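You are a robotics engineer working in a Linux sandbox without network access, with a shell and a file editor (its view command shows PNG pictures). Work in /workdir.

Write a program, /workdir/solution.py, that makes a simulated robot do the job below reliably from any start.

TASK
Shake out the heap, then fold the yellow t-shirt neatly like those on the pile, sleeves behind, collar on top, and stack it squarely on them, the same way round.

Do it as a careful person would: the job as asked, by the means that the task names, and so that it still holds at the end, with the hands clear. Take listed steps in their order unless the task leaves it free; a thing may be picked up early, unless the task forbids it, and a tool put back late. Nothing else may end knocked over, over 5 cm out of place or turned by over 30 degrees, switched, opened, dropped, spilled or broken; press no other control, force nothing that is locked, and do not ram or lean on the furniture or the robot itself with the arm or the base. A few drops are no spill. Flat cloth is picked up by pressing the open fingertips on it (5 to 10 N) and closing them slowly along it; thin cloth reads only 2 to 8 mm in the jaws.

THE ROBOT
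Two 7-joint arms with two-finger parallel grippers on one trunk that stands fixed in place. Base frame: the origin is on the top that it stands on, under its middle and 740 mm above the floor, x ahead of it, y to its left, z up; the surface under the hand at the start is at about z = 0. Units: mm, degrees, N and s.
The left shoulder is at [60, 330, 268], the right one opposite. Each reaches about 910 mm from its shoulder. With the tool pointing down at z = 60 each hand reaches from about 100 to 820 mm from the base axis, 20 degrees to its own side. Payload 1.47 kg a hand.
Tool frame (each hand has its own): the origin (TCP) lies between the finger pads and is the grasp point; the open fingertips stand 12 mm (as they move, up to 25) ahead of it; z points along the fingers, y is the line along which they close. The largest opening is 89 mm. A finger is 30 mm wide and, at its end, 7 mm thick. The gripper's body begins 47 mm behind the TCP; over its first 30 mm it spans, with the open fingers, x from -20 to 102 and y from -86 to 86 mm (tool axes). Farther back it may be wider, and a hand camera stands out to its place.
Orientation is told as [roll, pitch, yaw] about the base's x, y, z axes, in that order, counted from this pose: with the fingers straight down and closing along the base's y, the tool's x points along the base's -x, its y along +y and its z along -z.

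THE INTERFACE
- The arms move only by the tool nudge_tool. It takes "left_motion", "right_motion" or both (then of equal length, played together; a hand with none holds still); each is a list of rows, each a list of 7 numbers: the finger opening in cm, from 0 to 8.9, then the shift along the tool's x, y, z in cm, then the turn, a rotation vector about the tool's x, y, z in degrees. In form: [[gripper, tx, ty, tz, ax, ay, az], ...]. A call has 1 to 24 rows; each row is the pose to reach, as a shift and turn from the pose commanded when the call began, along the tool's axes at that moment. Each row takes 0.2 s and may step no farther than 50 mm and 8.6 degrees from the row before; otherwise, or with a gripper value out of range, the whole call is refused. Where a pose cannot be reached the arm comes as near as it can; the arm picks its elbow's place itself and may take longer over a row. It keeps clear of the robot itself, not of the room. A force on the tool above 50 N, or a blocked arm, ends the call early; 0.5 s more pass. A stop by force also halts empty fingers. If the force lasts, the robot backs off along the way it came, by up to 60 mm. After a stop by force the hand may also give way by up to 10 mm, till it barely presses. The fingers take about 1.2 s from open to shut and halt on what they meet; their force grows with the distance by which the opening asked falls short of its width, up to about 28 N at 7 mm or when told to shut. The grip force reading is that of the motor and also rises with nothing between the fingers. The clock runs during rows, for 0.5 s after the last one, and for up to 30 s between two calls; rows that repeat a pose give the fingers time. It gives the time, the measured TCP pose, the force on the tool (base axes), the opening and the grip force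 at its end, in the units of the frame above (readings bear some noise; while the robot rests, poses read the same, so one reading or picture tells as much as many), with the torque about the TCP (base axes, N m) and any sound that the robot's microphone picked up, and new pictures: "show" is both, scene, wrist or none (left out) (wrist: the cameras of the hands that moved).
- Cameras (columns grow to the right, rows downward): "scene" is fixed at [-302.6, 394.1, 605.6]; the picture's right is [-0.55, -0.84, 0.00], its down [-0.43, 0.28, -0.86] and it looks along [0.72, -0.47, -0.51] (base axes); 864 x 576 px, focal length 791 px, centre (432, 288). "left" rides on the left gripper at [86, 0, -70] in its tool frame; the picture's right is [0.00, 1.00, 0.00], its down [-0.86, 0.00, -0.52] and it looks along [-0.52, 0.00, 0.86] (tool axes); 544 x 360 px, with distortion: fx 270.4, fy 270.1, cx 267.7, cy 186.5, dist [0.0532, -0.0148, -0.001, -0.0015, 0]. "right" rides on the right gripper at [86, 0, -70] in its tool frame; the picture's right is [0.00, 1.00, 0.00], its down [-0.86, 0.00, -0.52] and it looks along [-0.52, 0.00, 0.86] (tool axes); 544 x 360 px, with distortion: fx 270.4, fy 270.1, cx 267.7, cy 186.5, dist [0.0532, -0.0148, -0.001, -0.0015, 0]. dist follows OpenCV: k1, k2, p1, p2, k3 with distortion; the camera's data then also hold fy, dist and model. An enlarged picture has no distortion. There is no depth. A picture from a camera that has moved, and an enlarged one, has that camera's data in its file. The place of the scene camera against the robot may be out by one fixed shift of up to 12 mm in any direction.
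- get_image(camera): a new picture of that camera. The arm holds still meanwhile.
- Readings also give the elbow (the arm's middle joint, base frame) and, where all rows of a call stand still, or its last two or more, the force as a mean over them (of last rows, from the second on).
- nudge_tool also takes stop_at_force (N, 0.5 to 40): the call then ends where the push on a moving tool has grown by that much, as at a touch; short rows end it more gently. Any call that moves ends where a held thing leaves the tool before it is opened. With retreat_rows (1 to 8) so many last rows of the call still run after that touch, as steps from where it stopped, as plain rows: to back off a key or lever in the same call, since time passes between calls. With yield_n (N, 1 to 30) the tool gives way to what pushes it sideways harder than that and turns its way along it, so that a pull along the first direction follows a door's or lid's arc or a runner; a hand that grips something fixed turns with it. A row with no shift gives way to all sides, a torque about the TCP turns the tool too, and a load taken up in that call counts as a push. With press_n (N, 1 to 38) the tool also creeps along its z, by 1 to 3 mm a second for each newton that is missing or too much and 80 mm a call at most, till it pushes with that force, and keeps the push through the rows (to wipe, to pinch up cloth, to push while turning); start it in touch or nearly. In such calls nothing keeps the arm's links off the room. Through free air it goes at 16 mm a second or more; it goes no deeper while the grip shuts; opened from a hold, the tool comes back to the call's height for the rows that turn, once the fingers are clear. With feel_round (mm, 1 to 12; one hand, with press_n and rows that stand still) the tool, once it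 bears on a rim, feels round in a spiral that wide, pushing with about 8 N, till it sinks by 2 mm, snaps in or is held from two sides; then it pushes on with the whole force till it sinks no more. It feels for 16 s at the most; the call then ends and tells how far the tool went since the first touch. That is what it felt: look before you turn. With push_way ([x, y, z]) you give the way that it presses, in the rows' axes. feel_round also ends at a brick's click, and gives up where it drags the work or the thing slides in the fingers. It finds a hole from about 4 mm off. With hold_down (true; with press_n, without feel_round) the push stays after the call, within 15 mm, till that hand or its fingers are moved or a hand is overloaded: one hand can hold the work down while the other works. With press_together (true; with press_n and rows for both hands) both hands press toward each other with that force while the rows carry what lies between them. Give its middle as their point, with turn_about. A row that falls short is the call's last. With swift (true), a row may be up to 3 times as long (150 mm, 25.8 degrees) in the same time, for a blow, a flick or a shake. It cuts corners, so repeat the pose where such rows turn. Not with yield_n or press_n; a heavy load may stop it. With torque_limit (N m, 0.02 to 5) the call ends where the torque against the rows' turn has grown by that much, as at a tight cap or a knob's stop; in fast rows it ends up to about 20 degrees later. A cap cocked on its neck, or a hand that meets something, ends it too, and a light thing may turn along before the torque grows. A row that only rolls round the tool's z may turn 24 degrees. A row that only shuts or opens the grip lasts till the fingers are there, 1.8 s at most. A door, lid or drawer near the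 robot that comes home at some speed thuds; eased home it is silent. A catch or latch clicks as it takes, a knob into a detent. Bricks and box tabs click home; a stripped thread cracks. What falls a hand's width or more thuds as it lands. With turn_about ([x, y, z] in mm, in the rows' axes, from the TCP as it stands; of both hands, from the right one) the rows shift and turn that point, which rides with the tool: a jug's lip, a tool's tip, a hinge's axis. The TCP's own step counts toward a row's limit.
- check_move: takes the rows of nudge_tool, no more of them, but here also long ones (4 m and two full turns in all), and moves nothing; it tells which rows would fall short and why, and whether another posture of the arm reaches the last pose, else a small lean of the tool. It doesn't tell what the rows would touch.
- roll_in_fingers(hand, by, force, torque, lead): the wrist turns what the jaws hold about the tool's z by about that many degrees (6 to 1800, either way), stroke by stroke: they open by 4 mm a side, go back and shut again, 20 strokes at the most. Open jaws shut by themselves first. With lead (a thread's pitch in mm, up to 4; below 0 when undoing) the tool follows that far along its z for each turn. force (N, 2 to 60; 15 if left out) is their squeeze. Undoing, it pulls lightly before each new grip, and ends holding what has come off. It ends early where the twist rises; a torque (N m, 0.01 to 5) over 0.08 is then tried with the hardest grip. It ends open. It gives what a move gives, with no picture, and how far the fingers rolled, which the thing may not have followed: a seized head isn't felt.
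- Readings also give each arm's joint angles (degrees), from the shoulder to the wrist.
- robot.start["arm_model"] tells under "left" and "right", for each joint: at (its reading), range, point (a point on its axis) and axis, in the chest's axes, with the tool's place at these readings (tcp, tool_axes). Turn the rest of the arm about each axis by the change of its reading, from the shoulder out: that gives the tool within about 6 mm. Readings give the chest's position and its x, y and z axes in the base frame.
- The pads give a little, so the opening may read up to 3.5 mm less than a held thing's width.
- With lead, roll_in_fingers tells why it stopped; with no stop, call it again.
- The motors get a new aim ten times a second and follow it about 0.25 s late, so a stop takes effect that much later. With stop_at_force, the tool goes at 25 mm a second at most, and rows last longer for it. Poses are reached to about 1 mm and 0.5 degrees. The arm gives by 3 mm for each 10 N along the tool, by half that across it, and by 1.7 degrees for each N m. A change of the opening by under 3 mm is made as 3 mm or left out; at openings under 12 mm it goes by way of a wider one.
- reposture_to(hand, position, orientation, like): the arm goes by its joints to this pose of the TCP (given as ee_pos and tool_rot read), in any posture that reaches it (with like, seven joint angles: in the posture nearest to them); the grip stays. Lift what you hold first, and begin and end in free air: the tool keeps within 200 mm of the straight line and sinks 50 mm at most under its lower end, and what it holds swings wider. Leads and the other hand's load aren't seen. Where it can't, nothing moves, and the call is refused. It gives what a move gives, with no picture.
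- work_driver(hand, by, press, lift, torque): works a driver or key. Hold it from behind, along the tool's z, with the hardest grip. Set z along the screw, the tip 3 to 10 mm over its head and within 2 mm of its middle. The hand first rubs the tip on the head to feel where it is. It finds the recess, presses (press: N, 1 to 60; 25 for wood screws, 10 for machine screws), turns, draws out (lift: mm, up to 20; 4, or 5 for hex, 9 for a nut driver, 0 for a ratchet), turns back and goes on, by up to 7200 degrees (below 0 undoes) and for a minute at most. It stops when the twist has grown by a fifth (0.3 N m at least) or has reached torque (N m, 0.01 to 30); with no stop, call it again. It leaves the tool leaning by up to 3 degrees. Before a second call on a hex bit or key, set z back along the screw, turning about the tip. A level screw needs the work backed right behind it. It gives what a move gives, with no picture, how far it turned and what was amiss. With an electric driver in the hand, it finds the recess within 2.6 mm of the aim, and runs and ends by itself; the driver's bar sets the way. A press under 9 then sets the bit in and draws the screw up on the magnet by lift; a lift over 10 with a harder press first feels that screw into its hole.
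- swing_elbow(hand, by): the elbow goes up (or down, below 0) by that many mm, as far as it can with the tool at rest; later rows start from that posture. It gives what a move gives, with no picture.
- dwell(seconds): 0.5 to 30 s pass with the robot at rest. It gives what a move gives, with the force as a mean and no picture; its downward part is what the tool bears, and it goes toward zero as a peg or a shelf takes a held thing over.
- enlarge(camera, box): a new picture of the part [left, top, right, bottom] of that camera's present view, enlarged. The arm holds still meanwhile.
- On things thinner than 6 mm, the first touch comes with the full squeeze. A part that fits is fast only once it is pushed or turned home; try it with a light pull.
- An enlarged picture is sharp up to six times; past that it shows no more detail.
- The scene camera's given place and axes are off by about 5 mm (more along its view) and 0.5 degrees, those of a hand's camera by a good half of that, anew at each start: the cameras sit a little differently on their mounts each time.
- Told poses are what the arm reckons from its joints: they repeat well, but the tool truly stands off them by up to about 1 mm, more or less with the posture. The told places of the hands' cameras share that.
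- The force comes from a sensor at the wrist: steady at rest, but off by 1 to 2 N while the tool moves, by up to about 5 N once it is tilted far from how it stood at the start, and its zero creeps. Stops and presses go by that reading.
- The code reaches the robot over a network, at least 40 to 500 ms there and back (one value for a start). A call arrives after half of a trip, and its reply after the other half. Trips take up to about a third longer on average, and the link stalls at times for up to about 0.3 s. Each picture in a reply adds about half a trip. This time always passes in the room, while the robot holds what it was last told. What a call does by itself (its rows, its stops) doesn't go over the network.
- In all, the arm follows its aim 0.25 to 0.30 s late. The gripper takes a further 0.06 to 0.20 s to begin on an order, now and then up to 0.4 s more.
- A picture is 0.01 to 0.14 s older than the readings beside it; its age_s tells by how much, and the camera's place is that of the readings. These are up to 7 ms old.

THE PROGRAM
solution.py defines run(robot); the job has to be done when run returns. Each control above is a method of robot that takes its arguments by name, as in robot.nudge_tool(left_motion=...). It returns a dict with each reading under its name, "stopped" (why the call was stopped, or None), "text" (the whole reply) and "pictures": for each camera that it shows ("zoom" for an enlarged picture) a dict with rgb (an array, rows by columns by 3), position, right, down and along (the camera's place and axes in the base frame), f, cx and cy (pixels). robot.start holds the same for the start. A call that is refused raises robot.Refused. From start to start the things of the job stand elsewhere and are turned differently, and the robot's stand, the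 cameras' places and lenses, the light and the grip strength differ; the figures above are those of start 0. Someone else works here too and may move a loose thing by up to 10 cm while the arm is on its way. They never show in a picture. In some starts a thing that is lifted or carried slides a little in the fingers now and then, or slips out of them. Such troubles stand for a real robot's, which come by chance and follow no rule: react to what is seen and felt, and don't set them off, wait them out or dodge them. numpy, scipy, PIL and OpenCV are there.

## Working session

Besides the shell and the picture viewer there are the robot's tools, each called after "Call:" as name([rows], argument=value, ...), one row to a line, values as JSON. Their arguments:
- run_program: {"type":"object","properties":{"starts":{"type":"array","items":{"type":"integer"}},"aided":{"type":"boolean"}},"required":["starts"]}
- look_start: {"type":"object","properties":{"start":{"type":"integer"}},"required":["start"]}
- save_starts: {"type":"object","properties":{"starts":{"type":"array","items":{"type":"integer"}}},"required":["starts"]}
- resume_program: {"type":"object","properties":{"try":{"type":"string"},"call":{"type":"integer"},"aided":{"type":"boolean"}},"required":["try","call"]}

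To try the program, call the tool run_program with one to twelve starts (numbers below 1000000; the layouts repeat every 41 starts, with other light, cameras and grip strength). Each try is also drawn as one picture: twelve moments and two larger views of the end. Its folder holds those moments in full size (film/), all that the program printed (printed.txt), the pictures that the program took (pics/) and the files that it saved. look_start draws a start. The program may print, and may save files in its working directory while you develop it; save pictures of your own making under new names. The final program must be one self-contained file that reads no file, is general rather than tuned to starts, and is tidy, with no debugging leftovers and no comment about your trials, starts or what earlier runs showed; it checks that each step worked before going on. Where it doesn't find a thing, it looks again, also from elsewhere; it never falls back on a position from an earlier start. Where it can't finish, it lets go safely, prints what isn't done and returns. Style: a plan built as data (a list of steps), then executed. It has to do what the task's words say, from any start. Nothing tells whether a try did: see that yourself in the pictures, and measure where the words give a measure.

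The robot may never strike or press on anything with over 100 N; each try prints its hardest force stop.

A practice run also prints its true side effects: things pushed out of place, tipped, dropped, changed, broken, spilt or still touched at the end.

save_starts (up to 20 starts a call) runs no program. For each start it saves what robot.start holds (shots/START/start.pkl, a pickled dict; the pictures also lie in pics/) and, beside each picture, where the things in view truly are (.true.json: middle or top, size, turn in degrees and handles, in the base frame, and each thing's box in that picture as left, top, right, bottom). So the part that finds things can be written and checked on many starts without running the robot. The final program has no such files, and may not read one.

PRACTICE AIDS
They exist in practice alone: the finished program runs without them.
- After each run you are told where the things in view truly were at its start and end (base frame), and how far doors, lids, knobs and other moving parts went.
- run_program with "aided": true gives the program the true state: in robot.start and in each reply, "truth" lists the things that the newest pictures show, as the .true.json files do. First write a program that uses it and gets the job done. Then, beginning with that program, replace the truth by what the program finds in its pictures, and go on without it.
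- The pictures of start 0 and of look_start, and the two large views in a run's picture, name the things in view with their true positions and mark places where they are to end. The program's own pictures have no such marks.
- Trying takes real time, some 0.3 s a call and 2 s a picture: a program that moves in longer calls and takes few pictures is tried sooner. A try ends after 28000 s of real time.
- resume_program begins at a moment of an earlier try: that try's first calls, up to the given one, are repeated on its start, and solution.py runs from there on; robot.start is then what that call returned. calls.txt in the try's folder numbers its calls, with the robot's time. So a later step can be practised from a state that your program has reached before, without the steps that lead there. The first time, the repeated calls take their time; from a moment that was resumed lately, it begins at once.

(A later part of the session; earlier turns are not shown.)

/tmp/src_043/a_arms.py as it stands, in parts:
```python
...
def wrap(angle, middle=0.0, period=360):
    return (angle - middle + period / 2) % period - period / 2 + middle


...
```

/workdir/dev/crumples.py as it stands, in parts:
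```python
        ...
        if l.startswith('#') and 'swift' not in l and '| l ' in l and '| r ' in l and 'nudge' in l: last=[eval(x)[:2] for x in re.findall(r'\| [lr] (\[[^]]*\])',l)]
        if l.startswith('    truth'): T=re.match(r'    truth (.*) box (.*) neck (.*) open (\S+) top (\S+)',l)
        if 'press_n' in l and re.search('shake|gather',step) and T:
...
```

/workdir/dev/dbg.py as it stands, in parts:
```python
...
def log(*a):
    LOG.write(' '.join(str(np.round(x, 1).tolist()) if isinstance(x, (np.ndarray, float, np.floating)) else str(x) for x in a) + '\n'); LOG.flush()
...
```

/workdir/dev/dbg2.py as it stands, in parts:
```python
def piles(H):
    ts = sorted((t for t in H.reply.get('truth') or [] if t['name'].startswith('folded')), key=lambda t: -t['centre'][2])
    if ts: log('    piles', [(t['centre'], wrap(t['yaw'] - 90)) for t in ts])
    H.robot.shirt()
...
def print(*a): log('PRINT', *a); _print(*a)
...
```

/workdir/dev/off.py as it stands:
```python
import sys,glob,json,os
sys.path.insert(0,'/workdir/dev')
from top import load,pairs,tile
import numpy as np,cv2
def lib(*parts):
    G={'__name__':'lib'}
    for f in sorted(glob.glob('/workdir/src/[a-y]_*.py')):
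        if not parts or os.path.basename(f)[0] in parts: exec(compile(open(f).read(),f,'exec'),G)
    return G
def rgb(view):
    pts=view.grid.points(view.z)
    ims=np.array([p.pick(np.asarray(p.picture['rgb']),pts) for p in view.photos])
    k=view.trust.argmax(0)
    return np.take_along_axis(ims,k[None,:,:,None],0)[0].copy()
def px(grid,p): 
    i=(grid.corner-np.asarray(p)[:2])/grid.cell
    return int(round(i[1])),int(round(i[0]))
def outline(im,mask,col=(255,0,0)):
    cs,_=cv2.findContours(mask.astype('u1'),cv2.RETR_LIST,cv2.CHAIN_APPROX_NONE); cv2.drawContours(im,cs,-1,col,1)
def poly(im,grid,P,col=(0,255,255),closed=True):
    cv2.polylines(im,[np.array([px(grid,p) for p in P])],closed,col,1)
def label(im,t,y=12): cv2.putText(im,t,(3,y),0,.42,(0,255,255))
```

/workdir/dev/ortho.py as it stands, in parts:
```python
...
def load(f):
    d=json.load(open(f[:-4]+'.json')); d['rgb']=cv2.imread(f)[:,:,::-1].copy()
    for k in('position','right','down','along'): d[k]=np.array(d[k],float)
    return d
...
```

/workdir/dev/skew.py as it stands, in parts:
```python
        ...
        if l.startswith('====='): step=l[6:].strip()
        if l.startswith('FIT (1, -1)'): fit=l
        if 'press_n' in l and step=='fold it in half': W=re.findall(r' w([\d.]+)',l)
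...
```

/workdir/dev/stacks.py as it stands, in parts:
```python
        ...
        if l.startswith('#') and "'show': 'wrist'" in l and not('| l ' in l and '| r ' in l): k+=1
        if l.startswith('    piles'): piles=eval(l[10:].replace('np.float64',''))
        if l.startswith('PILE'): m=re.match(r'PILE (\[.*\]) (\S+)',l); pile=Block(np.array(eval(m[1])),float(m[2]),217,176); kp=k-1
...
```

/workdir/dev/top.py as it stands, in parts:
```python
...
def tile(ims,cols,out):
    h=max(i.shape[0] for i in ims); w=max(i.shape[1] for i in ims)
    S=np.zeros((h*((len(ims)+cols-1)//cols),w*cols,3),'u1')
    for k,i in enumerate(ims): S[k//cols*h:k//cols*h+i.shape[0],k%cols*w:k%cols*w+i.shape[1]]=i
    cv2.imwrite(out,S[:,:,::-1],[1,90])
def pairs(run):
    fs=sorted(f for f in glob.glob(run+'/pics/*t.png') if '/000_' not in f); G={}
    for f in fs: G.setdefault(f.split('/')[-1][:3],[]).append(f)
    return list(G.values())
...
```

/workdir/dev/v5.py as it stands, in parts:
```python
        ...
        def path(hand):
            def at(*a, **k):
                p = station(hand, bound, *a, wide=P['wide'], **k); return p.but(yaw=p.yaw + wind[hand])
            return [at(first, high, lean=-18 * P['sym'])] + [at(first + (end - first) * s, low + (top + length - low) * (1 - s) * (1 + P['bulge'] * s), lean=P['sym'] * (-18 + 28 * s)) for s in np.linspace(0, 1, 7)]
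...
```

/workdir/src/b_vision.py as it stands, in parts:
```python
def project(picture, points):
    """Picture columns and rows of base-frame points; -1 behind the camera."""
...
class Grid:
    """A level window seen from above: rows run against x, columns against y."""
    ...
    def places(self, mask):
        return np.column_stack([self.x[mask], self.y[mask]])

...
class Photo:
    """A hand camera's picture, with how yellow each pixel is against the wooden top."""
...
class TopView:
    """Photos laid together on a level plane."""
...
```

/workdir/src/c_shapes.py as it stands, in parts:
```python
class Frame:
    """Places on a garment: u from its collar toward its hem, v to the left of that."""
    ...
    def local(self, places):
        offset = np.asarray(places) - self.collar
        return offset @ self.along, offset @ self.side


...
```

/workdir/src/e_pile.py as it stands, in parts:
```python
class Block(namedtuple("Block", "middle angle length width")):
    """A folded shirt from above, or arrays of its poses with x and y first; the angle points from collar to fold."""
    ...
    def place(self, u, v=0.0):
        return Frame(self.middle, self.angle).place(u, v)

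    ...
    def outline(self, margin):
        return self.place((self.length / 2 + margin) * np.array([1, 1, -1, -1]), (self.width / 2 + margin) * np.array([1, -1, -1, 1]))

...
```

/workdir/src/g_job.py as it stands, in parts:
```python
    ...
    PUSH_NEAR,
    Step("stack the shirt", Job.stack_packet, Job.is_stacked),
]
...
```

```bash
cd /workdir; cat > /tmp/v.py <<'EOF'
import sys,re,glob,numpy as np
from collections import defaultdict
D=defaultdict(dict); order={}
runs=sorted(glob.glob(sys.argv[1]))
for r in runs:
    seq=[]
    for l in open(r+'/log.txt'):
        m=re.match(r'WATCH (\S+) (\S+) (\[.*?\]) (\[\[.*\]\]) (\S+)',l)
        if m:
            n=m[1]
            if m[2]=='hang':
                if n in seq: n+='2'
                seq.append(n)
            D[seq[-1]].setdefault(r,{})[m[2]]=(eval(m[3]),np.array(eval(m[4])),float(m[5]))
    order[r]=seq
    print(r[-3:],' '.join('%s %.0f>%.0f'%(n[:4],D[n][r]['hang'][0][1],D[n][r]['end'][0][1]) for n in seq if 'end' in D[n][r]))
for n,d in D.items():
    e=np.array([[*x['end'][0],*x['hang'][0],x['end'][1][:2,0].mean(),x['end'][1][:2,1].mean()] for x in d.values() if 'end' in x])
    print(n.ljust(9),len(e),'v mean %5.1f sd %4.1f | u mean %6.1f sd %4.1f | z %3.0f | hang v %5.1f sd %4.1f u %6.1f z %3.0f | hem u %4.0f v %4.0f sd %3.0f'%(e[:,1].mean(),e[:,1].std(),e[:,0].mean(),e[:,0].std(),e[:,2].mean(),e[:,4].mean(),e[:,4].std(),e[:,3].mean(),e[:,5].mean(),e[:,6].mean(),e[:,7].mean(),e[:,7].std()),np.round(e[:,1]).astype(int))
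EOF
python /tmp/v.py 'runs/046_*'; grep -h -E "PRINT|SKIP" runs/046_*/log.txt | sort | uniq -c
```

```text
123 base 10>14 spre 12>10 righ 31>6 arc 8>-2 base 6>0 slow 6>0 left -14>-3 narr 5>-1 jigg 3>-2 low 3>-3 insi 1>-3 fast 4>-1 sym -0>-1 insi 1>-4
124 base -13>-24 left -30>-28 narr -13>-24 jigg -13>-24 low -13>-27 slow -14>-25 fast -13>-24 righ 4>-22 arc -14>-25 base -15>-25 insi -18>-24 spre -14>-24 insi -18>-24 sym -21>-25
126 base -11>-12 spre -10>-11 left -32>-12 insi -16>-12 narr -12>-12 sym -20>-6 jigg -13>-7 slow -15>-8 arc -12>-10 base -15>-7 low -13>-9 insi -16>-9 righ 2>-6 fast -17>-10
128 base 15>6 fast 14>7 base 14>5 jigg 14>4 righ 30>8 insi 11>4 arc 9>3 narr 11>3 left -10>-7 spre 11>-5 sym 4>-4 slow 4>-8 low 2>1 insi 2>0
129 base 20>12 sym 7>-2 arc 7>-1 low 10>0 righ 30>6 slow 12>4 insi 8>3 insi 8>3 base 9>4 left -7>-2 fast 10>3 jigg 9>3 narr 9>5 spre 8>3
130 base 6>-2 fast 8>2 sym 1>1 narr 9>2 spre 7>1 arc 9>3 insi 5>1 righ 25>6 jigg 6>1 base 7>-1 insi 5>-2 low 5>-0 slow 5>0 left -15>-10
135 base 16>22 left 2>16 righ 38>24 base 19>20 low 20>21 insi 19>19 arc 18>21 insi 15>20 spre 17>19 fast 17>21 narr 18>19 slow 19>19 sym 11>20 jigg 19>16
136 base 12>5 low 10>5 base 12>7 insi 10>6 righ 29>10 jigg 10>6 narr 12>7 arc 12>7 insi 8>6 spre 10>4 sym 3>6 fast 9>4 slow 8>0 left -14>-6
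137 base -1>-5 insi 5>3 righ 26>4 slow 4>-14 arc -1>-12 jigg -1>-14 spre -4>-15 left -21>-21 narr -2>-18 sym -6>-16 insi -2>-16 base -2>-14 low -4>-16 fast -3>-16
138 base 10>-3 fast 6>-5 narr 6>-3 low 7>-2 base 6>-5 spre 7>-4 arc 6>-4 sym 0>-2 insi 4>-3 jigg 8>-3 slow 5>-3 insi 3>-4 left -14>-8 righ 23>-2
142 base -15>-28 fast -16>-31 narr -16>-30 left -37>-31 spre -18>-28 low -18>-28 arc -19>-28 insi -21>-27 jigg -15>-29 insi -20>-28 base -19>-31 righ -1>-25 sym -24>-27 slow -17>-30
143 base 29>30 base 31>15 arc 22>18 low 21>16 righ 39>20 narr 19>17 fast 17>14 slow 17>14 spre 20>13 sym 14>12 insi 19>10 jigg 21>13 insi 18>11 left -0>8
base      12 v mean   1.4 sd 16.6 | u mean -113.5 sd  8.2 | z  40 | hang v   6.7 sd 13.2 u -167.3 z  86 | hem u  -50 v    0 sd   8 [ 14 -24 -12   6  12  -2  22   5  -5  -3 -28  30]
spread    12 v mean  -3.0 sd 13.8 | u mean -118.3 sd  5.1 | z  38 | hang v   3.9 sd 11.8 u -170.8 z  83 | hem u  -53 v    1 sd   9 [ 10 -24 -11  -5   3   1  19   4 -15  -4 -28  13]
right     12 v mean   2.5 sd 14.0 | u mean -117.6 sd  6.0 | z  37 | hang v  23.1 sd 13.1 u -173.2 z  82 | hem u  -53 v   13 sd  12 [  6 -22  -6   8   6   6  24  10   4  -2 -25  20]
arc       12 v mean  -2.4 sd 14.2 | u mean -118.8 sd  4.8 | z  38 | hang v   3.7 sd 12.2 u -175.6 z  83 | hem u  -34 v    4 sd  12 [ -2 -25 -10   3  -1   3  21   7 -12  -4 -28  18]
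base2     12 v mean  -2.6 sd 14.5 | u mean -118.9 sd  4.5 | z  37 | hang v   4.4 sd 14.1 u -175.5 z  83 | hem u  -55 v    2 sd  11 [  0 -25  -7   5   4  -1  20   7 -14  -5 -31  15]
slow      12 v mean  -4.1 sd 13.6 | u mean -119.2 sd  4.7 | z  36 | hang v   2.9 sd 11.6 u -171.0 z  81 | hem u  -55 v    4 sd  11 [  0 -25  -8  -8   4   0  19   0 -14  -3 -30  14]
left      12 v mean  -8.6 sd 13.0 | u mean -119.1 sd  4.5 | z  37 | hang v -16.1 sd 11.6 u -175.5 z  82 | hem u  -54 v   -8 sd  10 [ -3 -28 -12  -7  -2 -10  16  -6 -21  -8 -31   8]
narrow    12 v mean  -2.8 sd 14.7 | u mean -119.0 sd  4.2 | z  36 | hang v   3.8 sd 11.5 u -177.1 z  81 | hem u  -52 v    3 sd   8 [ -1 -24 -12   3   5   2  19   7 -18  -3 -30  17]
jiggle    12 v mean  -2.9 sd 13.0 | u mean -118.7 sd  4.6 | z  36 | hang v   4.1 sd 11.8 u -172.4 z  82 | hem u  -53 v    3 sd  11 [ -2 -24  -7   4   3   1  16   6 -14  -3 -29  13]
low       12 v mean  -3.4 sd 14.3 | u mean -119.8 sd  4.7 | z  36 | hang v   2.6 sd 12.0 u -175.2 z  82 | hem u  -60 v    2 sd  13 [ -3 -27  -9   1   0   0  21   5 -16  -2 -28  16]
inside    12 v mean  -3.4 sd 13.3 | u mean -119.7 sd  3.9 | z  36 | hang v   1.5 sd 12.8 u -149.2 z  81 | hem u  -47 v    4 sd  13 [ -3 -24  -9   4   3  -2  19   6 -16  -4 -28  11]
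fast      12 v mean  -2.9 sd 14.6 | u mean -118.6 sd  4.7 | z  37 | hang v   3.1 sd 11.9 u -171.6 z  82 | hem u  -56 v    1 sd  12 [ -1 -24 -10   7   3   2  21   4 -16  -5 -31  14]
sym       12 v mean  -3.5 sd 13.2 | u mean -119.3 sd  3.8 | z  37 | hang v  -2.6 sd 12.1 u -178.4 z  84 | hem u  -56 v    2 sd  11 [ -1 -25  -6  -4  -2   1  20   6 -16  -2 -27  12]
inside40  12 v mean  -2.1 sd 12.8 | u mean -118.4 sd  7.8 | z  36 | hang v   1.1 sd 12.2 u -134.8 z  81 | hem u  -38 v    1 sd  12 [ -4 -24 -12   0   3   1  20   6   3  -3 -27  10]
```

```bash
cd /workdir; cat > dev/lateral.py <<'EOF'
# lateral.py runs... : skew of the scoop against the packet, and the neck's offset before and after the carry
import sys,re; sys.path.insert(0,'/workdir/dev')
from off import *
G=lib(); G.pop('__name__'); globals().update(G)
rows=[]
for r in sys.argv[1:]:
    step=None; before=None; grip=None
    for l in open(r+'/log.txt'):
        if l.startswith('====='): step=l[6:].strip()
        if l.startswith('FIT (1, -1)'): m=re.match(r'FIT \(1, -1\) (\[.*\]) (\S+)',l); fr=Frame(eval(m[1]),float(m[2]))
        if l.startswith('    piles'): piles=eval(l[10:].replace('np.float64',''))
        if l.startswith('    truth'): t=re.match(r'    truth (.*) box (.*) neck (.*) open (\S+) top (\S+)',l)
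        if l.startswith('BLOCK'): m=re.match(r'BLOCK (\[.*\]) (\S+) (\S+) (\S+)',l); blk=Block(np.array(eval(m[1])),*map(float,m.groups()[1:]))
        if l.startswith('PACKET') and step=='stack the shirt' and before is None:
            f=Frame(blk.middle,blk.angle); before=(np.array(f.local(np.array(eval(t[3]))[:2])), np.array(f.local(np.array(eval(t[1]))[:,:2])).T, blk); grip=None
        m=re.search(r'\| l (\[.*?\]) .*? w(\S+) .*\| r (\[.*?\]) .*? w(\S+) ',l)
        if m and before is not None and grip is None and float(m[2])<20: grip=np.array([f.local(eval(m[k])[:2]) for k in (1,3)]); ws=(float(m[2]),float(m[4]))
        w=re.match(r'WATCH base end (\[.*?\])',l)
        if (l.startswith('STACK') or w) and before is not None:
            g=Frame(piles[0][0][:2],piles[0][1]); n=eval(w[1]) if w else g.local(np.array(eval(t[3]))[:2])
            A=abs(wrap(piles[0][1]))>90; s=-1 if A else 1
            d=grip[0]-grip[1]; nk=before[0]-grip.mean(0); dist=[np.hypot(*(before[0]-x)) for x in grip]
            pred=(dist[1]**2-dist[0]**2)/2/np.hypot(*d)
            print(r[5:].ljust(13),'A' if A else 'B','packet %4.1f frame %4.1f'%(before[2].angle,wrap(fr.angle,0,180)),'du %4.0f'%d[0],'neck before %4.0f %4.0f pred %4.0f after %4.0f'%(*nk,pred,s*n[1]),ws,'hem',np.round(before[1][:2].mean(0)))
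            if A: rows.append([d[0],nk[1],pred,s*n[1],before[2].angle-wrap(fr.angle,0,180),ws[0]-ws[1]])
            before=None
R=np.array(rows); print(np.corrcoef(R.T)[3].round(2), np.polyfit(R[:,2],R[:,3],1), R.mean(0).round(1), R.std(0).round(1), np.std(R[:,3]-np.polyval(np.polyfit(R[:,2],R[:,3],1),R[:,2])))
EOF
python dev/lateral.py runs/04[1-6]_* 2>&1 | tail -70
```

```text
041_start0    A packet -1.2 frame -0.2 du   -9 neck before -176   -6 pred    5 after   11 (8.1, 7.5) hem [-107.    2.]
041_start11   B packet -2.8 frame -0.9 du  -10 neck before -104   -2 pred    6 after   12 (8.0, 7.2) hem [-86.   7.]
041_start16   B packet -2.2 frame -1.6 du   -1 neck before  -84   -8 pred   -7 after    4 (7.6, 6.7) hem [-78.  -4.]
041_start18   B packet -1.7 frame -3.6 du    2 neck before -141    1 pred   -2 after    0 (7.2, 6.7) hem [-89.   2.]
041_start19   A packet -0.9 frame -0.2 du   -4 neck before -171    5 pred   10 after    2 (7.2, 7.6) hem [-106.   -5.]
041_start2    A packet  1.4 frame  1.0 du    1 neck before -169  -14 pred  -16 after   -4 (8.8, 7.9) hem [-40.  -4.]
041_start22   A packet  0.5 frame  0.5 du   -1 neck before -175   -5 pred   -4 after  -10 (7.6, 8.4) hem [-31.   3.]
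041_start27   B packet -4.3 frame -2.2 du  -10 neck before -146   10 pred   21 after    7 (7.5, 8.1) hem [-77.   1.]
041_start5    A packet  0.2 frame  1.6 du   -2 neck before -169  -13 pred  -11 after  -22 (7.2, 8.0) hem [-40. -14.]
041_start6    A packet  2.3 frame  3.6 du   -9 neck before -175   -1 pred   11 after   12 (7.6, 7.1) hem [-108.   -1.]
041_start8    B packet  0.9 frame  1.1 du   -5 neck before -134    8 pred   13 after   11 (8.0, 7.2) hem [-83.  -3.]
042_start41   A packet -3.8 frame -2.7 du   -2 neck before -186   -8 pred   -5 after   -5 (7.6, 8.0) hem [-20.  -6.]
042_start43   A packet  1.1 frame  1.6 du   -6 neck before -190    1 pred    9 after   16 (8.0, 7.0) hem [-13.  -7.]
042_start44   A packet  0.2 frame  0.9 du   -2 neck before -187   -1 pred    1 after   18 (7.6, 7.2) hem [-17. -14.]
042_start45   B packet -3.0 frame -1.6 du   -3 neck before  -73   16 pred   18 after    2 (7.6, 7.3) hem [-74.   2.]
042_start46   A packet  1.5 frame  0.7 du    7 neck before -176   -7 pred  -17 after   -1 (7.8, 8.1) hem [-15.   1.]
042_start48   A packet -1.2 frame  0.3 du   -8 neck before -184    4 pred   14 after   16 (7.9, 6.8) hem [-24.   6.]
042_start50   B packet  2.0 frame  1.2 du    3 neck before  -80    7 pred    6 after    9 (7.7, 6.4) hem [-71.   1.]
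042_start54   A packet  2.7 frame  1.6 du   -2 neck before -186   -4 pred   -1 after    0 (7.1, 6.9) hem [-10.   6.]
042_start58   B packet  0.2 frame  0.8 du    2 neck before  -88    2 pred    0 after   -1 (7.1, 6.9) hem [-71.  -4.]
042_start63   A packet  0.3 frame -0.4 du   -2 neck before -189    1 pred    5 after   -1 (7.5, 6.8) hem [-22.   4.]
042_start65   A packet  2.1 frame  1.9 du   -0 neck before -182   -0 pred   -0 after  -16 (8.0, 8.8) hem [-21.  -0.]
042_start70   B packet -6.7 frame -5.9 du   -1 neck before  -93    4 pred    5 after   -3 (7.5, 7.1) hem [-68.  -6.]
043_start82   A packet -1.2 frame -0.5 du   -4 neck before -184    7 pred   12 after    3 (7.0, 7.8) hem [-37. -11.]
043_start83   A packet -6.2 frame -4.9 du  -14 neck before -188   -5 pred   15 after   11 (8.1, 7.5) hem [-47.  -0.]
043_start84   A packet  1.5 frame  0.8 du   -4 neck before -190    9 pred   15 after   43 (8.0, 6.9) hem [-6. -6.]
043_start85   A packet  2.7 frame  2.3 du    2 neck before -188    4 pred    1 after  -12 (8.2, 7.5) hem [-24.  -9.]
043_start87   A packet -3.7 frame  2.1 du  -10 neck before -193   -3 pred   11 after   10 (7.4, 7.0) hem [-10.  -6.]
043_start88   A packet -3.3 frame -3.5 du   -2 neck before -187  -10 pred   -8 after  -54 (8.2, 6.6) hem [-15. -15.]
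043_start88   A packet  0.1 frame -0.9 du   -1 neck before -194   -3 pred   -2 after  -19 (8.2, 7.0) hem [-10.  -3.]
043_start90   B packet -2.5 frame -2.6 du   -6 neck before  -94   28 pred   32 after    6 (6.4, 6.8) hem [-77.   2.]
043_start91   B packet -1.2 frame -0.7 du   -2 neck before  -90    5 pred    6 after    4 (6.8, 6.8) hem [-72.  -3.]
043_start92   B packet  1.3 frame  1.4 du   -5 neck before  -83    2 pred    6 after    7 (6.8, 7.2) hem [-60.   2.]
043_start93   B packet -0.3 frame -1.5 du    5 neck before  -86    8 pred    5 after    1 (6.7, 7.2) hem [-69.   3.]
043_start98   B packet  3.1 frame  1.4 du    1 neck before  -85   12 pred   11 after    8 (7.6, 7.9) hem [-68.  -0.]
044_start125  A packet 179.8 frame  0.4 du   -3 neck before -121    2 pred    1 after    8 (7.5, 6.4) hem [-56.  -2.]
044_start48   A packet -7.1 frame -5.4 du  -10 neck before -190   -0 pred   15 after   10 (7.7, 7.7) hem [-19.  -0.]
044_start53   A packet  4.6 frame  4.5 du   -2 neck before -186    1 pred    4 after   -2 (7.2, 5.6) hem [ -4. -12.]
044_start65   A packet  0.4 frame  0.9 du    2 neck before -181   -6 pred   -9 after  -19 (8.0, 8.0) hem [-18.  -9.]
044_start84   A packet -2.1 frame -0.7 du   -4 neck before -194    4 pred   10 after   21 (7.6, 6.9) hem [-16.  -8.]
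045_start42   A packet -2.7 frame -2.1 du  -10 neck before -182    4 pred   16 after   24 (8.5, 7.5) hem [-10.  -9.]
045_start47   A packet  0.5 frame -0.4 du   -1 neck before -187    4 pred    5 after   13 (7.5, 7.2) hem [-14.   6.]
045_start49   B packet -0.1 frame -1.1 du    2 neck before  -97    3 pred    2 after   -2 (7.2, 6.3) hem [-90.  -4.]
045_start51   B packet  1.0 frame -1.0 du    0 neck before  -87   14 pred   14 after   -4 (7.2, 7.5) hem [-63.   2.]
045_start55   A packet -1.8 frame -1.2 du   -1 neck before -191    2 pred    3 after   24 (7.5, 6.8) hem [-20.  -7.]
045_start56   A packet  0.2 frame  0.6 du  -13 neck before -193   -3 pred   16 after   20 (7.5, 5.4) hem [-19.  -4.]
045_start60   A packet -1.2 frame -1.1 du   -8 neck before -192   -2 pred    9 after  -17 (7.6, 7.6) hem [-32.  -8.]
045_start61   A packet -2.8 frame -1.2 du   -4 neck before -188   -4 pred    1 after   -6 (7.8, 7.8) hem [-18.   1.]
045_start62   A packet -3.2 frame -2.3 du    1 neck before -189   -0 pred   -1 after   -2 (7.6, 7.6) hem [-35.  -5.]
045_start66   A packet -1.2 frame -0.9 du   -7 neck before -190   -3 pred    6 after  -10 (7.9, 7.7) hem [-11.  10.]
045_start89   A packet -1.8 frame -0.2 du   -6 neck before -196    0 pred    9 after    1 (7.2, 7.2) hem [-10.  -4.]
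046_start123  A packet  3.8 frame  5.1 du   -0 neck before -188   -1 pred   -1 after  -14 (7.2, 6.8) hem [-21. -10.]
046_start124  A packet -3.1 frame -2.5 du   -4 neck before -188    2 pred    8 after   24 (7.1, 7.5) hem [-26.  -4.]
046_start126  A packet -3.4 frame -5.6 du   -8 neck before -192    4 pred   16 after   12 (8.1, 6.0) hem [-26. -19.]
046_start128  A packet -1.9 frame -0.5 du   -3 neck before -191   -6 pred   -1 after   -6 (7.1, 7.5) hem [-33. -17.]
046_start129  A packet -3.7 frame -2.9 du    3 neck before -192   -2 pred   -6 after  -12 (7.2, 7.2) hem [-32. -18.]
046_start130  A packet -2.0 frame -0.4 du   -2 neck before -196   -7 pred   -4 after    2 (6.5, 6.0) hem [-3. -9.]
046_start135  A packet  1.8 frame  1.7 du   -1 neck before -178   -9 pred   -8 after  -22 (6.9, 7.6) hem [ 1. -1.]
046_start136  A packet -1.8 frame -2.0 du   -6 neck before -184   -4 pred    5 after   -5 (7.2, 6.3) hem [ -9. -10.]
046_start137  A packet -1.6 frame -0.8 du   -6 neck before -180   -2 pred    6 after    5 (8.0, 8.0) hem [-15.  -6.]
046_start138  A packet  0.7 frame  1.5 du    1 neck before -179   -1 pred   -2 after    3 (7.2, 6.9) hem [-14. -15.]
046_start142  A packet -1.7 frame -1.4 du   -5 neck before -187    8 pred   15 after   28 (8.0, 6.8) hem [-15.   7.]
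046_start143  A packet -2.0 frame -2.6 du   -2 neck before -187  -11 pred   -7 after  -30 (6.4, 8.1) hem [-49.  -9.]
[-0.41  0.65  0.67  1.    0.05  0.35] [ 1.32733601 -3.29409532] [-3.6 -1.7  3.2  1.   3.3  0.4] [ 4.2  5.2  8.7 17.2 26.   0.8] 12.80640576516279
```

```bash
cd /workdir; cat dev/off.py; grep -E "WATCH" runs/046_start124/log.txt | head -12; ls runs/046_start124/pics | tail -100 | head -30
```

```text
import sys,glob,json,os
sys.path.insert(0,'/workdir/dev')
from top import load,pairs,tile
import numpy as np,cv2
def lib(*parts):
    G={'__name__':'lib'}
    for f in sorted(glob.glob('/workdir/src/[a-y]_*.py')):
        if not parts or os.path.basename(f)[0] in parts: exec(compile(open(f).read(),f,'exec'),G)
    return G
def rgb(view):
    pts=view.grid.points(view.z)
    ims=np.array([p.pick(np.asarray(p.picture['rgb']),pts) for p in view.photos])
    k=view.trust.argmax(0)
    return np.take_along_axis(ims,k[None,:,:,None],0)[0].copy()
def px(grid,p): 
    i=(grid.corner-np.asarray(p)[:2])/grid.cell
    return int(round(i[1])),int(round(i[0]))
def outline(im,mask,col=(255,0,0)):
    cs,_=cv2.findContours(mask.astype('u1'),cv2.RETR_LIST,cv2.CHAIN_APPROX_NONE); cv2.drawContours(im,cs,-1,col,1)
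def poly(im,grid,P,col=(0,255,255),closed=True):
    cv2.polylines(im,[np.array([px(grid,p) for p in P])],closed,col,1)
def label(im,t,y=12): cv2.putText(im,t,(3,y),0,.42,(0,255,255))
WATCH base hang [-168.5, -13.0, 85.0] [[-147.0, -67.0], [-141.0, 53.0], [-148.0, 33.0], [-146.0, -44.0]] 322.0 136
WATCH base end [-116.0, -23.7, 40.0] [[-53.0, -74.0], [-50.0, 54.0], [-41.0, 31.0], [-6.0, -42.0]] 88.0 137
WATCH left hang [-172.4, -29.8, 86.0] [[-153.0, -82.0], [-147.0, 31.0], [-147.0, 4.0], [-141.0, -55.0]] 322.0 139
WATCH left end [-116.2, -27.7, 40.0] [[-57.0, -76.0], [-51.0, 45.0], [-48.0, 14.0], [-10.0, -47.0]] 87.0 140
WATCH narrow hang [-179.6, -13.4, 84.0] [[-154.0, -59.0], [-163.0, 49.0], [-155.0, 20.0], [-143.0, -32.0]] 322.0 142
WATCH narrow mid [-129.6, -15.0, 7.0] [[-81.0, -61.0], [-64.0, 61.0], [-67.0, 18.0], [-34.0, -33.0]] 168.0 143
WATCH narrow end [-115.0, -23.7, 40.0] [[-54.0, -65.0], [-47.0, 59.0], [-48.0, 14.0], [-9.0, -38.0]] 88.0 144
WATCH jiggle hang [-168.5, -13.0, 85.0] [[-150.0, -63.0], [-157.0, 53.0], [-148.0, 19.0], [-139.0, -37.0]] 322.0 147
WATCH jiggle mid [-131.6, -14.9, 8.0] [[-84.0, -63.0], [-65.0, 67.0], [-68.0, 17.0], [-34.0, -34.0]] 168.0 148
WATCH jiggle end [-115.0, -23.7, 40.0] [[-55.0, -70.0], [-49.0, 66.0], [-49.0, 12.0], [-9.0, -37.0]] 88.0 149
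WATCH low hang [-176.5, -12.6, 86.0] [[-152.0, -65.0], [-163.0, 56.0], [-152.0, 17.0], [-140.0, -30.0]] 322.0 151
WATCH low mid [-129.5, -13.0, 2.0] [[-101.0, -66.0], [-97.0, 56.0], [-95.0, 14.0], [-60.0, -29.0]] 144.0 152
191_right.json
191_right.png
193_left.json
193_left.png
193_right.json
193_right.png
194_left.json
194_left.png
194_right.json
194_right.png
196_left.json
196_left.png
196_right.json
196_right.png
198_left.json
198_left.png
198_right.json
198_right.png
199_left.json
199_left.png
199_right.json
199_right.png
200_left.json
200_left.png
200_right.json
200_right.png
202_left.json
202_left.png
202_right.json
202_right.png
```

```bash
cd /workdir; cat > /tmp/w.py <<'EOF'
import sys,re; sys.path.insert(0,'/workdir/dev')
from off import *
ims=[]
for r,ns in (('runs/046_start124',(142,143,144)),('runs/046_start135',None)):
    if ns is None:
        L=[l.split() for l in open(r+'/log.txt') if l.startswith('WATCH narrow')]; ns=[int(l[-1]) for l in L]
    for h in ('left','right'):
        for n in ns:
            f=glob.glob(f'{r}/pics/{n:03d}_{h}.png')
            im=cv2.imread(f[0])[...,::-1].copy() if f else np.zeros((360,544,3),'u1'); label(im,f'{r[-3:]} {n} {h}'); ims.append(im)
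tile(ims,3,'/workdir/pics/a.jpg')
EOF
python /tmp/w.py
```

```text
(no output)
```

View /workdir/pics/a.jpg

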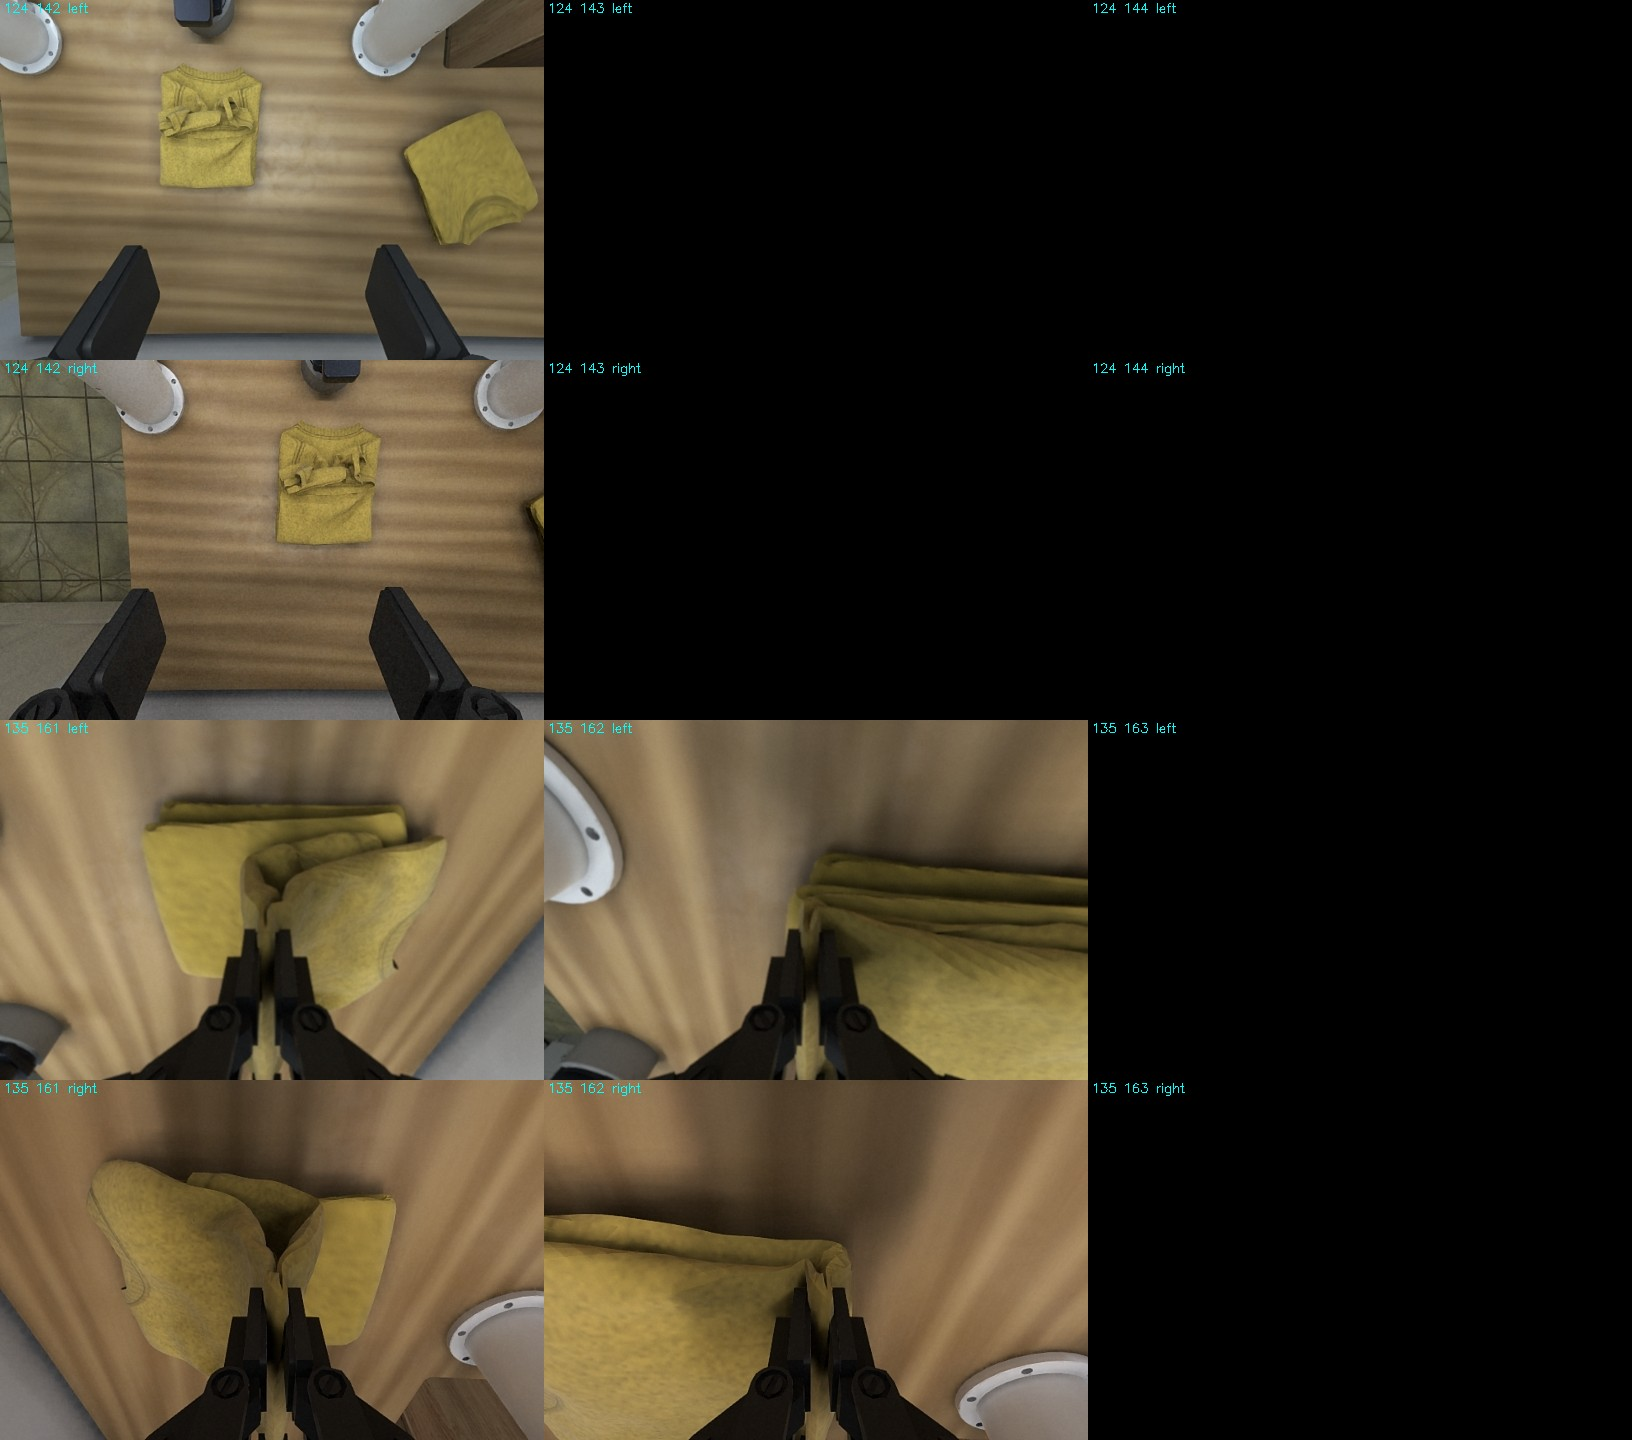

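```bash
cd /workdir; cat > dev/watch.py <<'EOF'
import sys,re; sys.path.insert(0,'/workdir/dev')
from off import *
G=lib(); G.pop('__name__'); globals().update(G)
def events(r):
    P=pairs(r); k=0; out=[]
    for l in open(r+'/log.txt'):
        if l.startswith('#') and "'show': 'wrist'" in l:
            k+=1; hands=[np.array(eval(x),float) for x in re.findall(r'\| [lr] (\[.*?\])',l)]
        if l.startswith('PILE'): m=re.match(r'PILE (\[.*\]) (\S+)',l); pile=Block(np.array(eval(m[1])),float(m[2]),217,176)
        m=re.match(r'WATCH (\S+) (\S+) (\[.*?\]) (\[\[.*\]\]) (\S+)',l)
        if m: out.append(dict(name=m[1],at=m[2],neck=np.array(eval(m[3])),corners=np.array(eval(m[4])),pile=pile,k=k,hands=hands))
    P=P[len(P)-k:]
    for e in out: e['pics']=P[e['k']-1]
    return out
EOF
cat > /tmp/w.py <<'EOF'
import sys; sys.path.insert(0,'/workdir/dev')
from watch import *
ims=[]
for r in ('runs/046_start124','runs/046_start135','runs/046_start130'):
    E=[e for e in events(r) if e['name']=='narrow' and e['at']!='end']
    for e in E:
        for f in e['pics']:
            p=load(f); im=np.array(p['rgb']).copy(); n=np.r_[e['pile'].place(*e['neck'][:2]),e['neck'][2]]
            c,rw=project(p,n[None]); cv2.circle(im,(int(c[0]),int(rw[0])),4,(255,0,0)); label(im,f"{r[-3:]} {e['at']} {e['neck']}"); ims.append(im)
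tile(ims,4,'/workdir/pics/a.jpg')
EOF
python /tmp/w.py
```

```text
(no output)
```

View /workdir/pics/a.jpg

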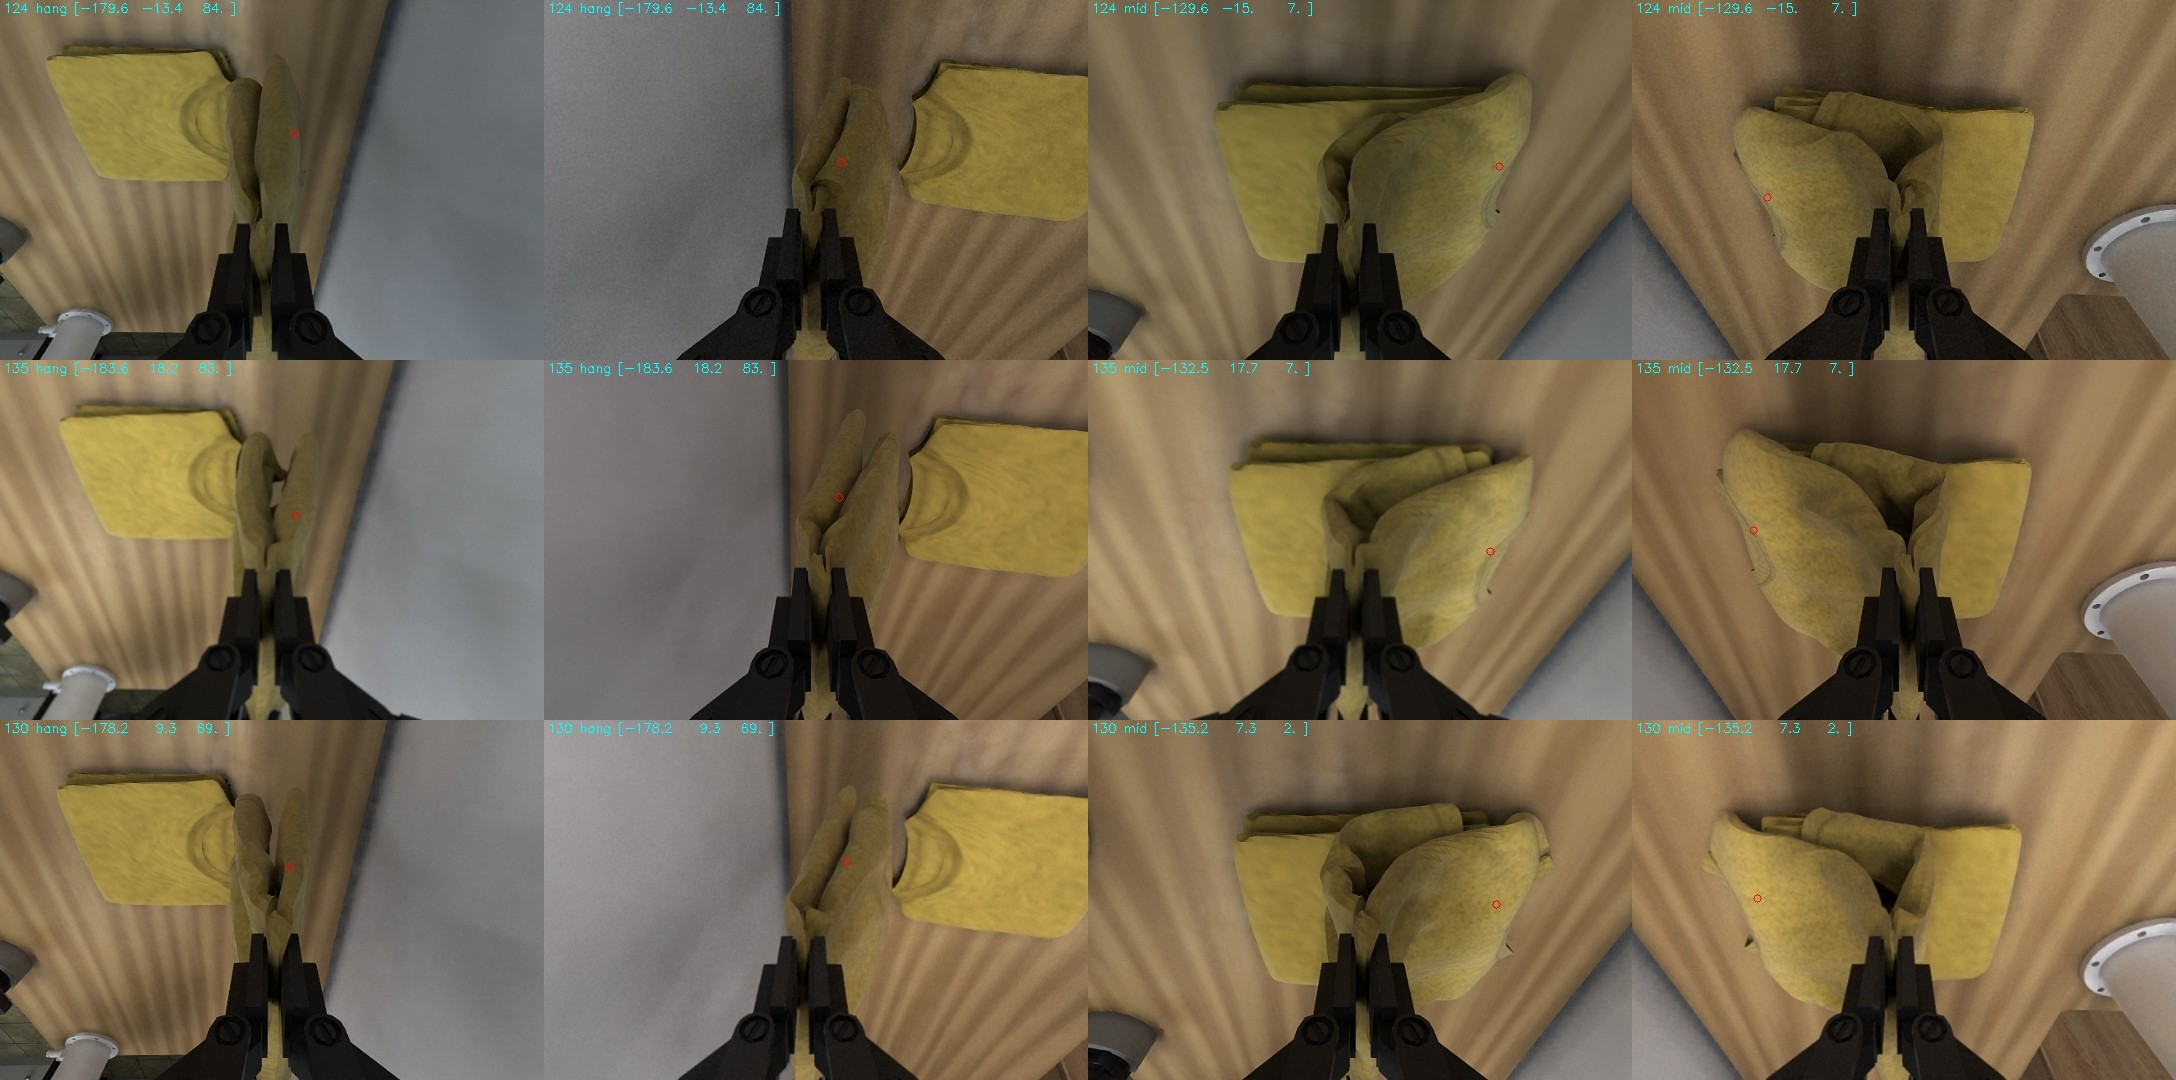

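```bash
cd /workdir; cat > /tmp/w.py <<'EOF'
import sys,pickle; sys.path.insert(0,'/workdir/dev')
from watch import *
rows=[]; ims=[]
for r in sorted(glob.glob('runs/046_*')):
    E=events(r)
    for i,e in enumerate(E):
        if e['at']=='end' or e['name'] not in ('base','narrow','low','slow','spread','sym'): continue
        end=next(x for x in E[i:] if x['at']=='end'); F=Frame(e['pile'].middle,e['pile'].angle); ext=[]
        mid=np.mean(e['hands'],0)[:2]; u0,v0=F.local(mid)
        for f in e['pics']:
            p=load(f); z=120 if e['at']=='hang' else 40
            g=Grid(mid[0]+np.array([-150,250]),mid[1]+np.array([-170,170]),1.5)
            v=TopView([Photo(p)],g,z); U,V=F.local(g.places(v.cloth)); s=np.sign(F.local(np.array(p['position'][:2]))[1]-v0)
            sel=(U<u0+10) if e['at']=='hang' else (U<-112)
            ext.append((s,np.percentile(s*V[sel],99.7)))
            if e['name']=='narrow': im=rgb(v); outline(im,v.cloth); label(im,f"{r[-3:]} {e['at']} {ext[-1][1]:.0f}"); ims.append(im)
        est=sum(s*x for s,x in ext)/2
        rows.append((e['at']=='hang',est,e['neck'][1],end['neck'][1],sum(x for s,x in ext),int(r[-3:]),i))
R=np.array(rows)
for k in (1,0):
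    S=R[R[:,0]==k]; c=np.polyfit(S[:,1],S[:,3],1); res=S[:,3]-np.polyval(c,S[:,1]); print('hang' if k else 'mid',c.round(2),'res',res.std().round(1),'width',S[:,4].mean().round(),S[:,4].std().round(1))
    for st in np.unique(S[:,5]): print(int(st),S[S[:,5]==st,1].round().astype(int),S[S[:,5]==st,3].round().astype(int),S[S[:,5]==st,4].round().astype(int))
tile(ims,8,'/workdir/pics/a.jpg')
EOF
python /tmp/w.py
```

```text
Traceback (most recent call last):
  File "/tmp/w.py", line 15, in <module>
    ext.append((s,np.percentile(s*V[sel],99.7)))
                  ~~~~~~~~~~~~~^^^^^^^^^^^^^^^
IndexError: index -1 is out of bounds for axis 0 with size 0
```

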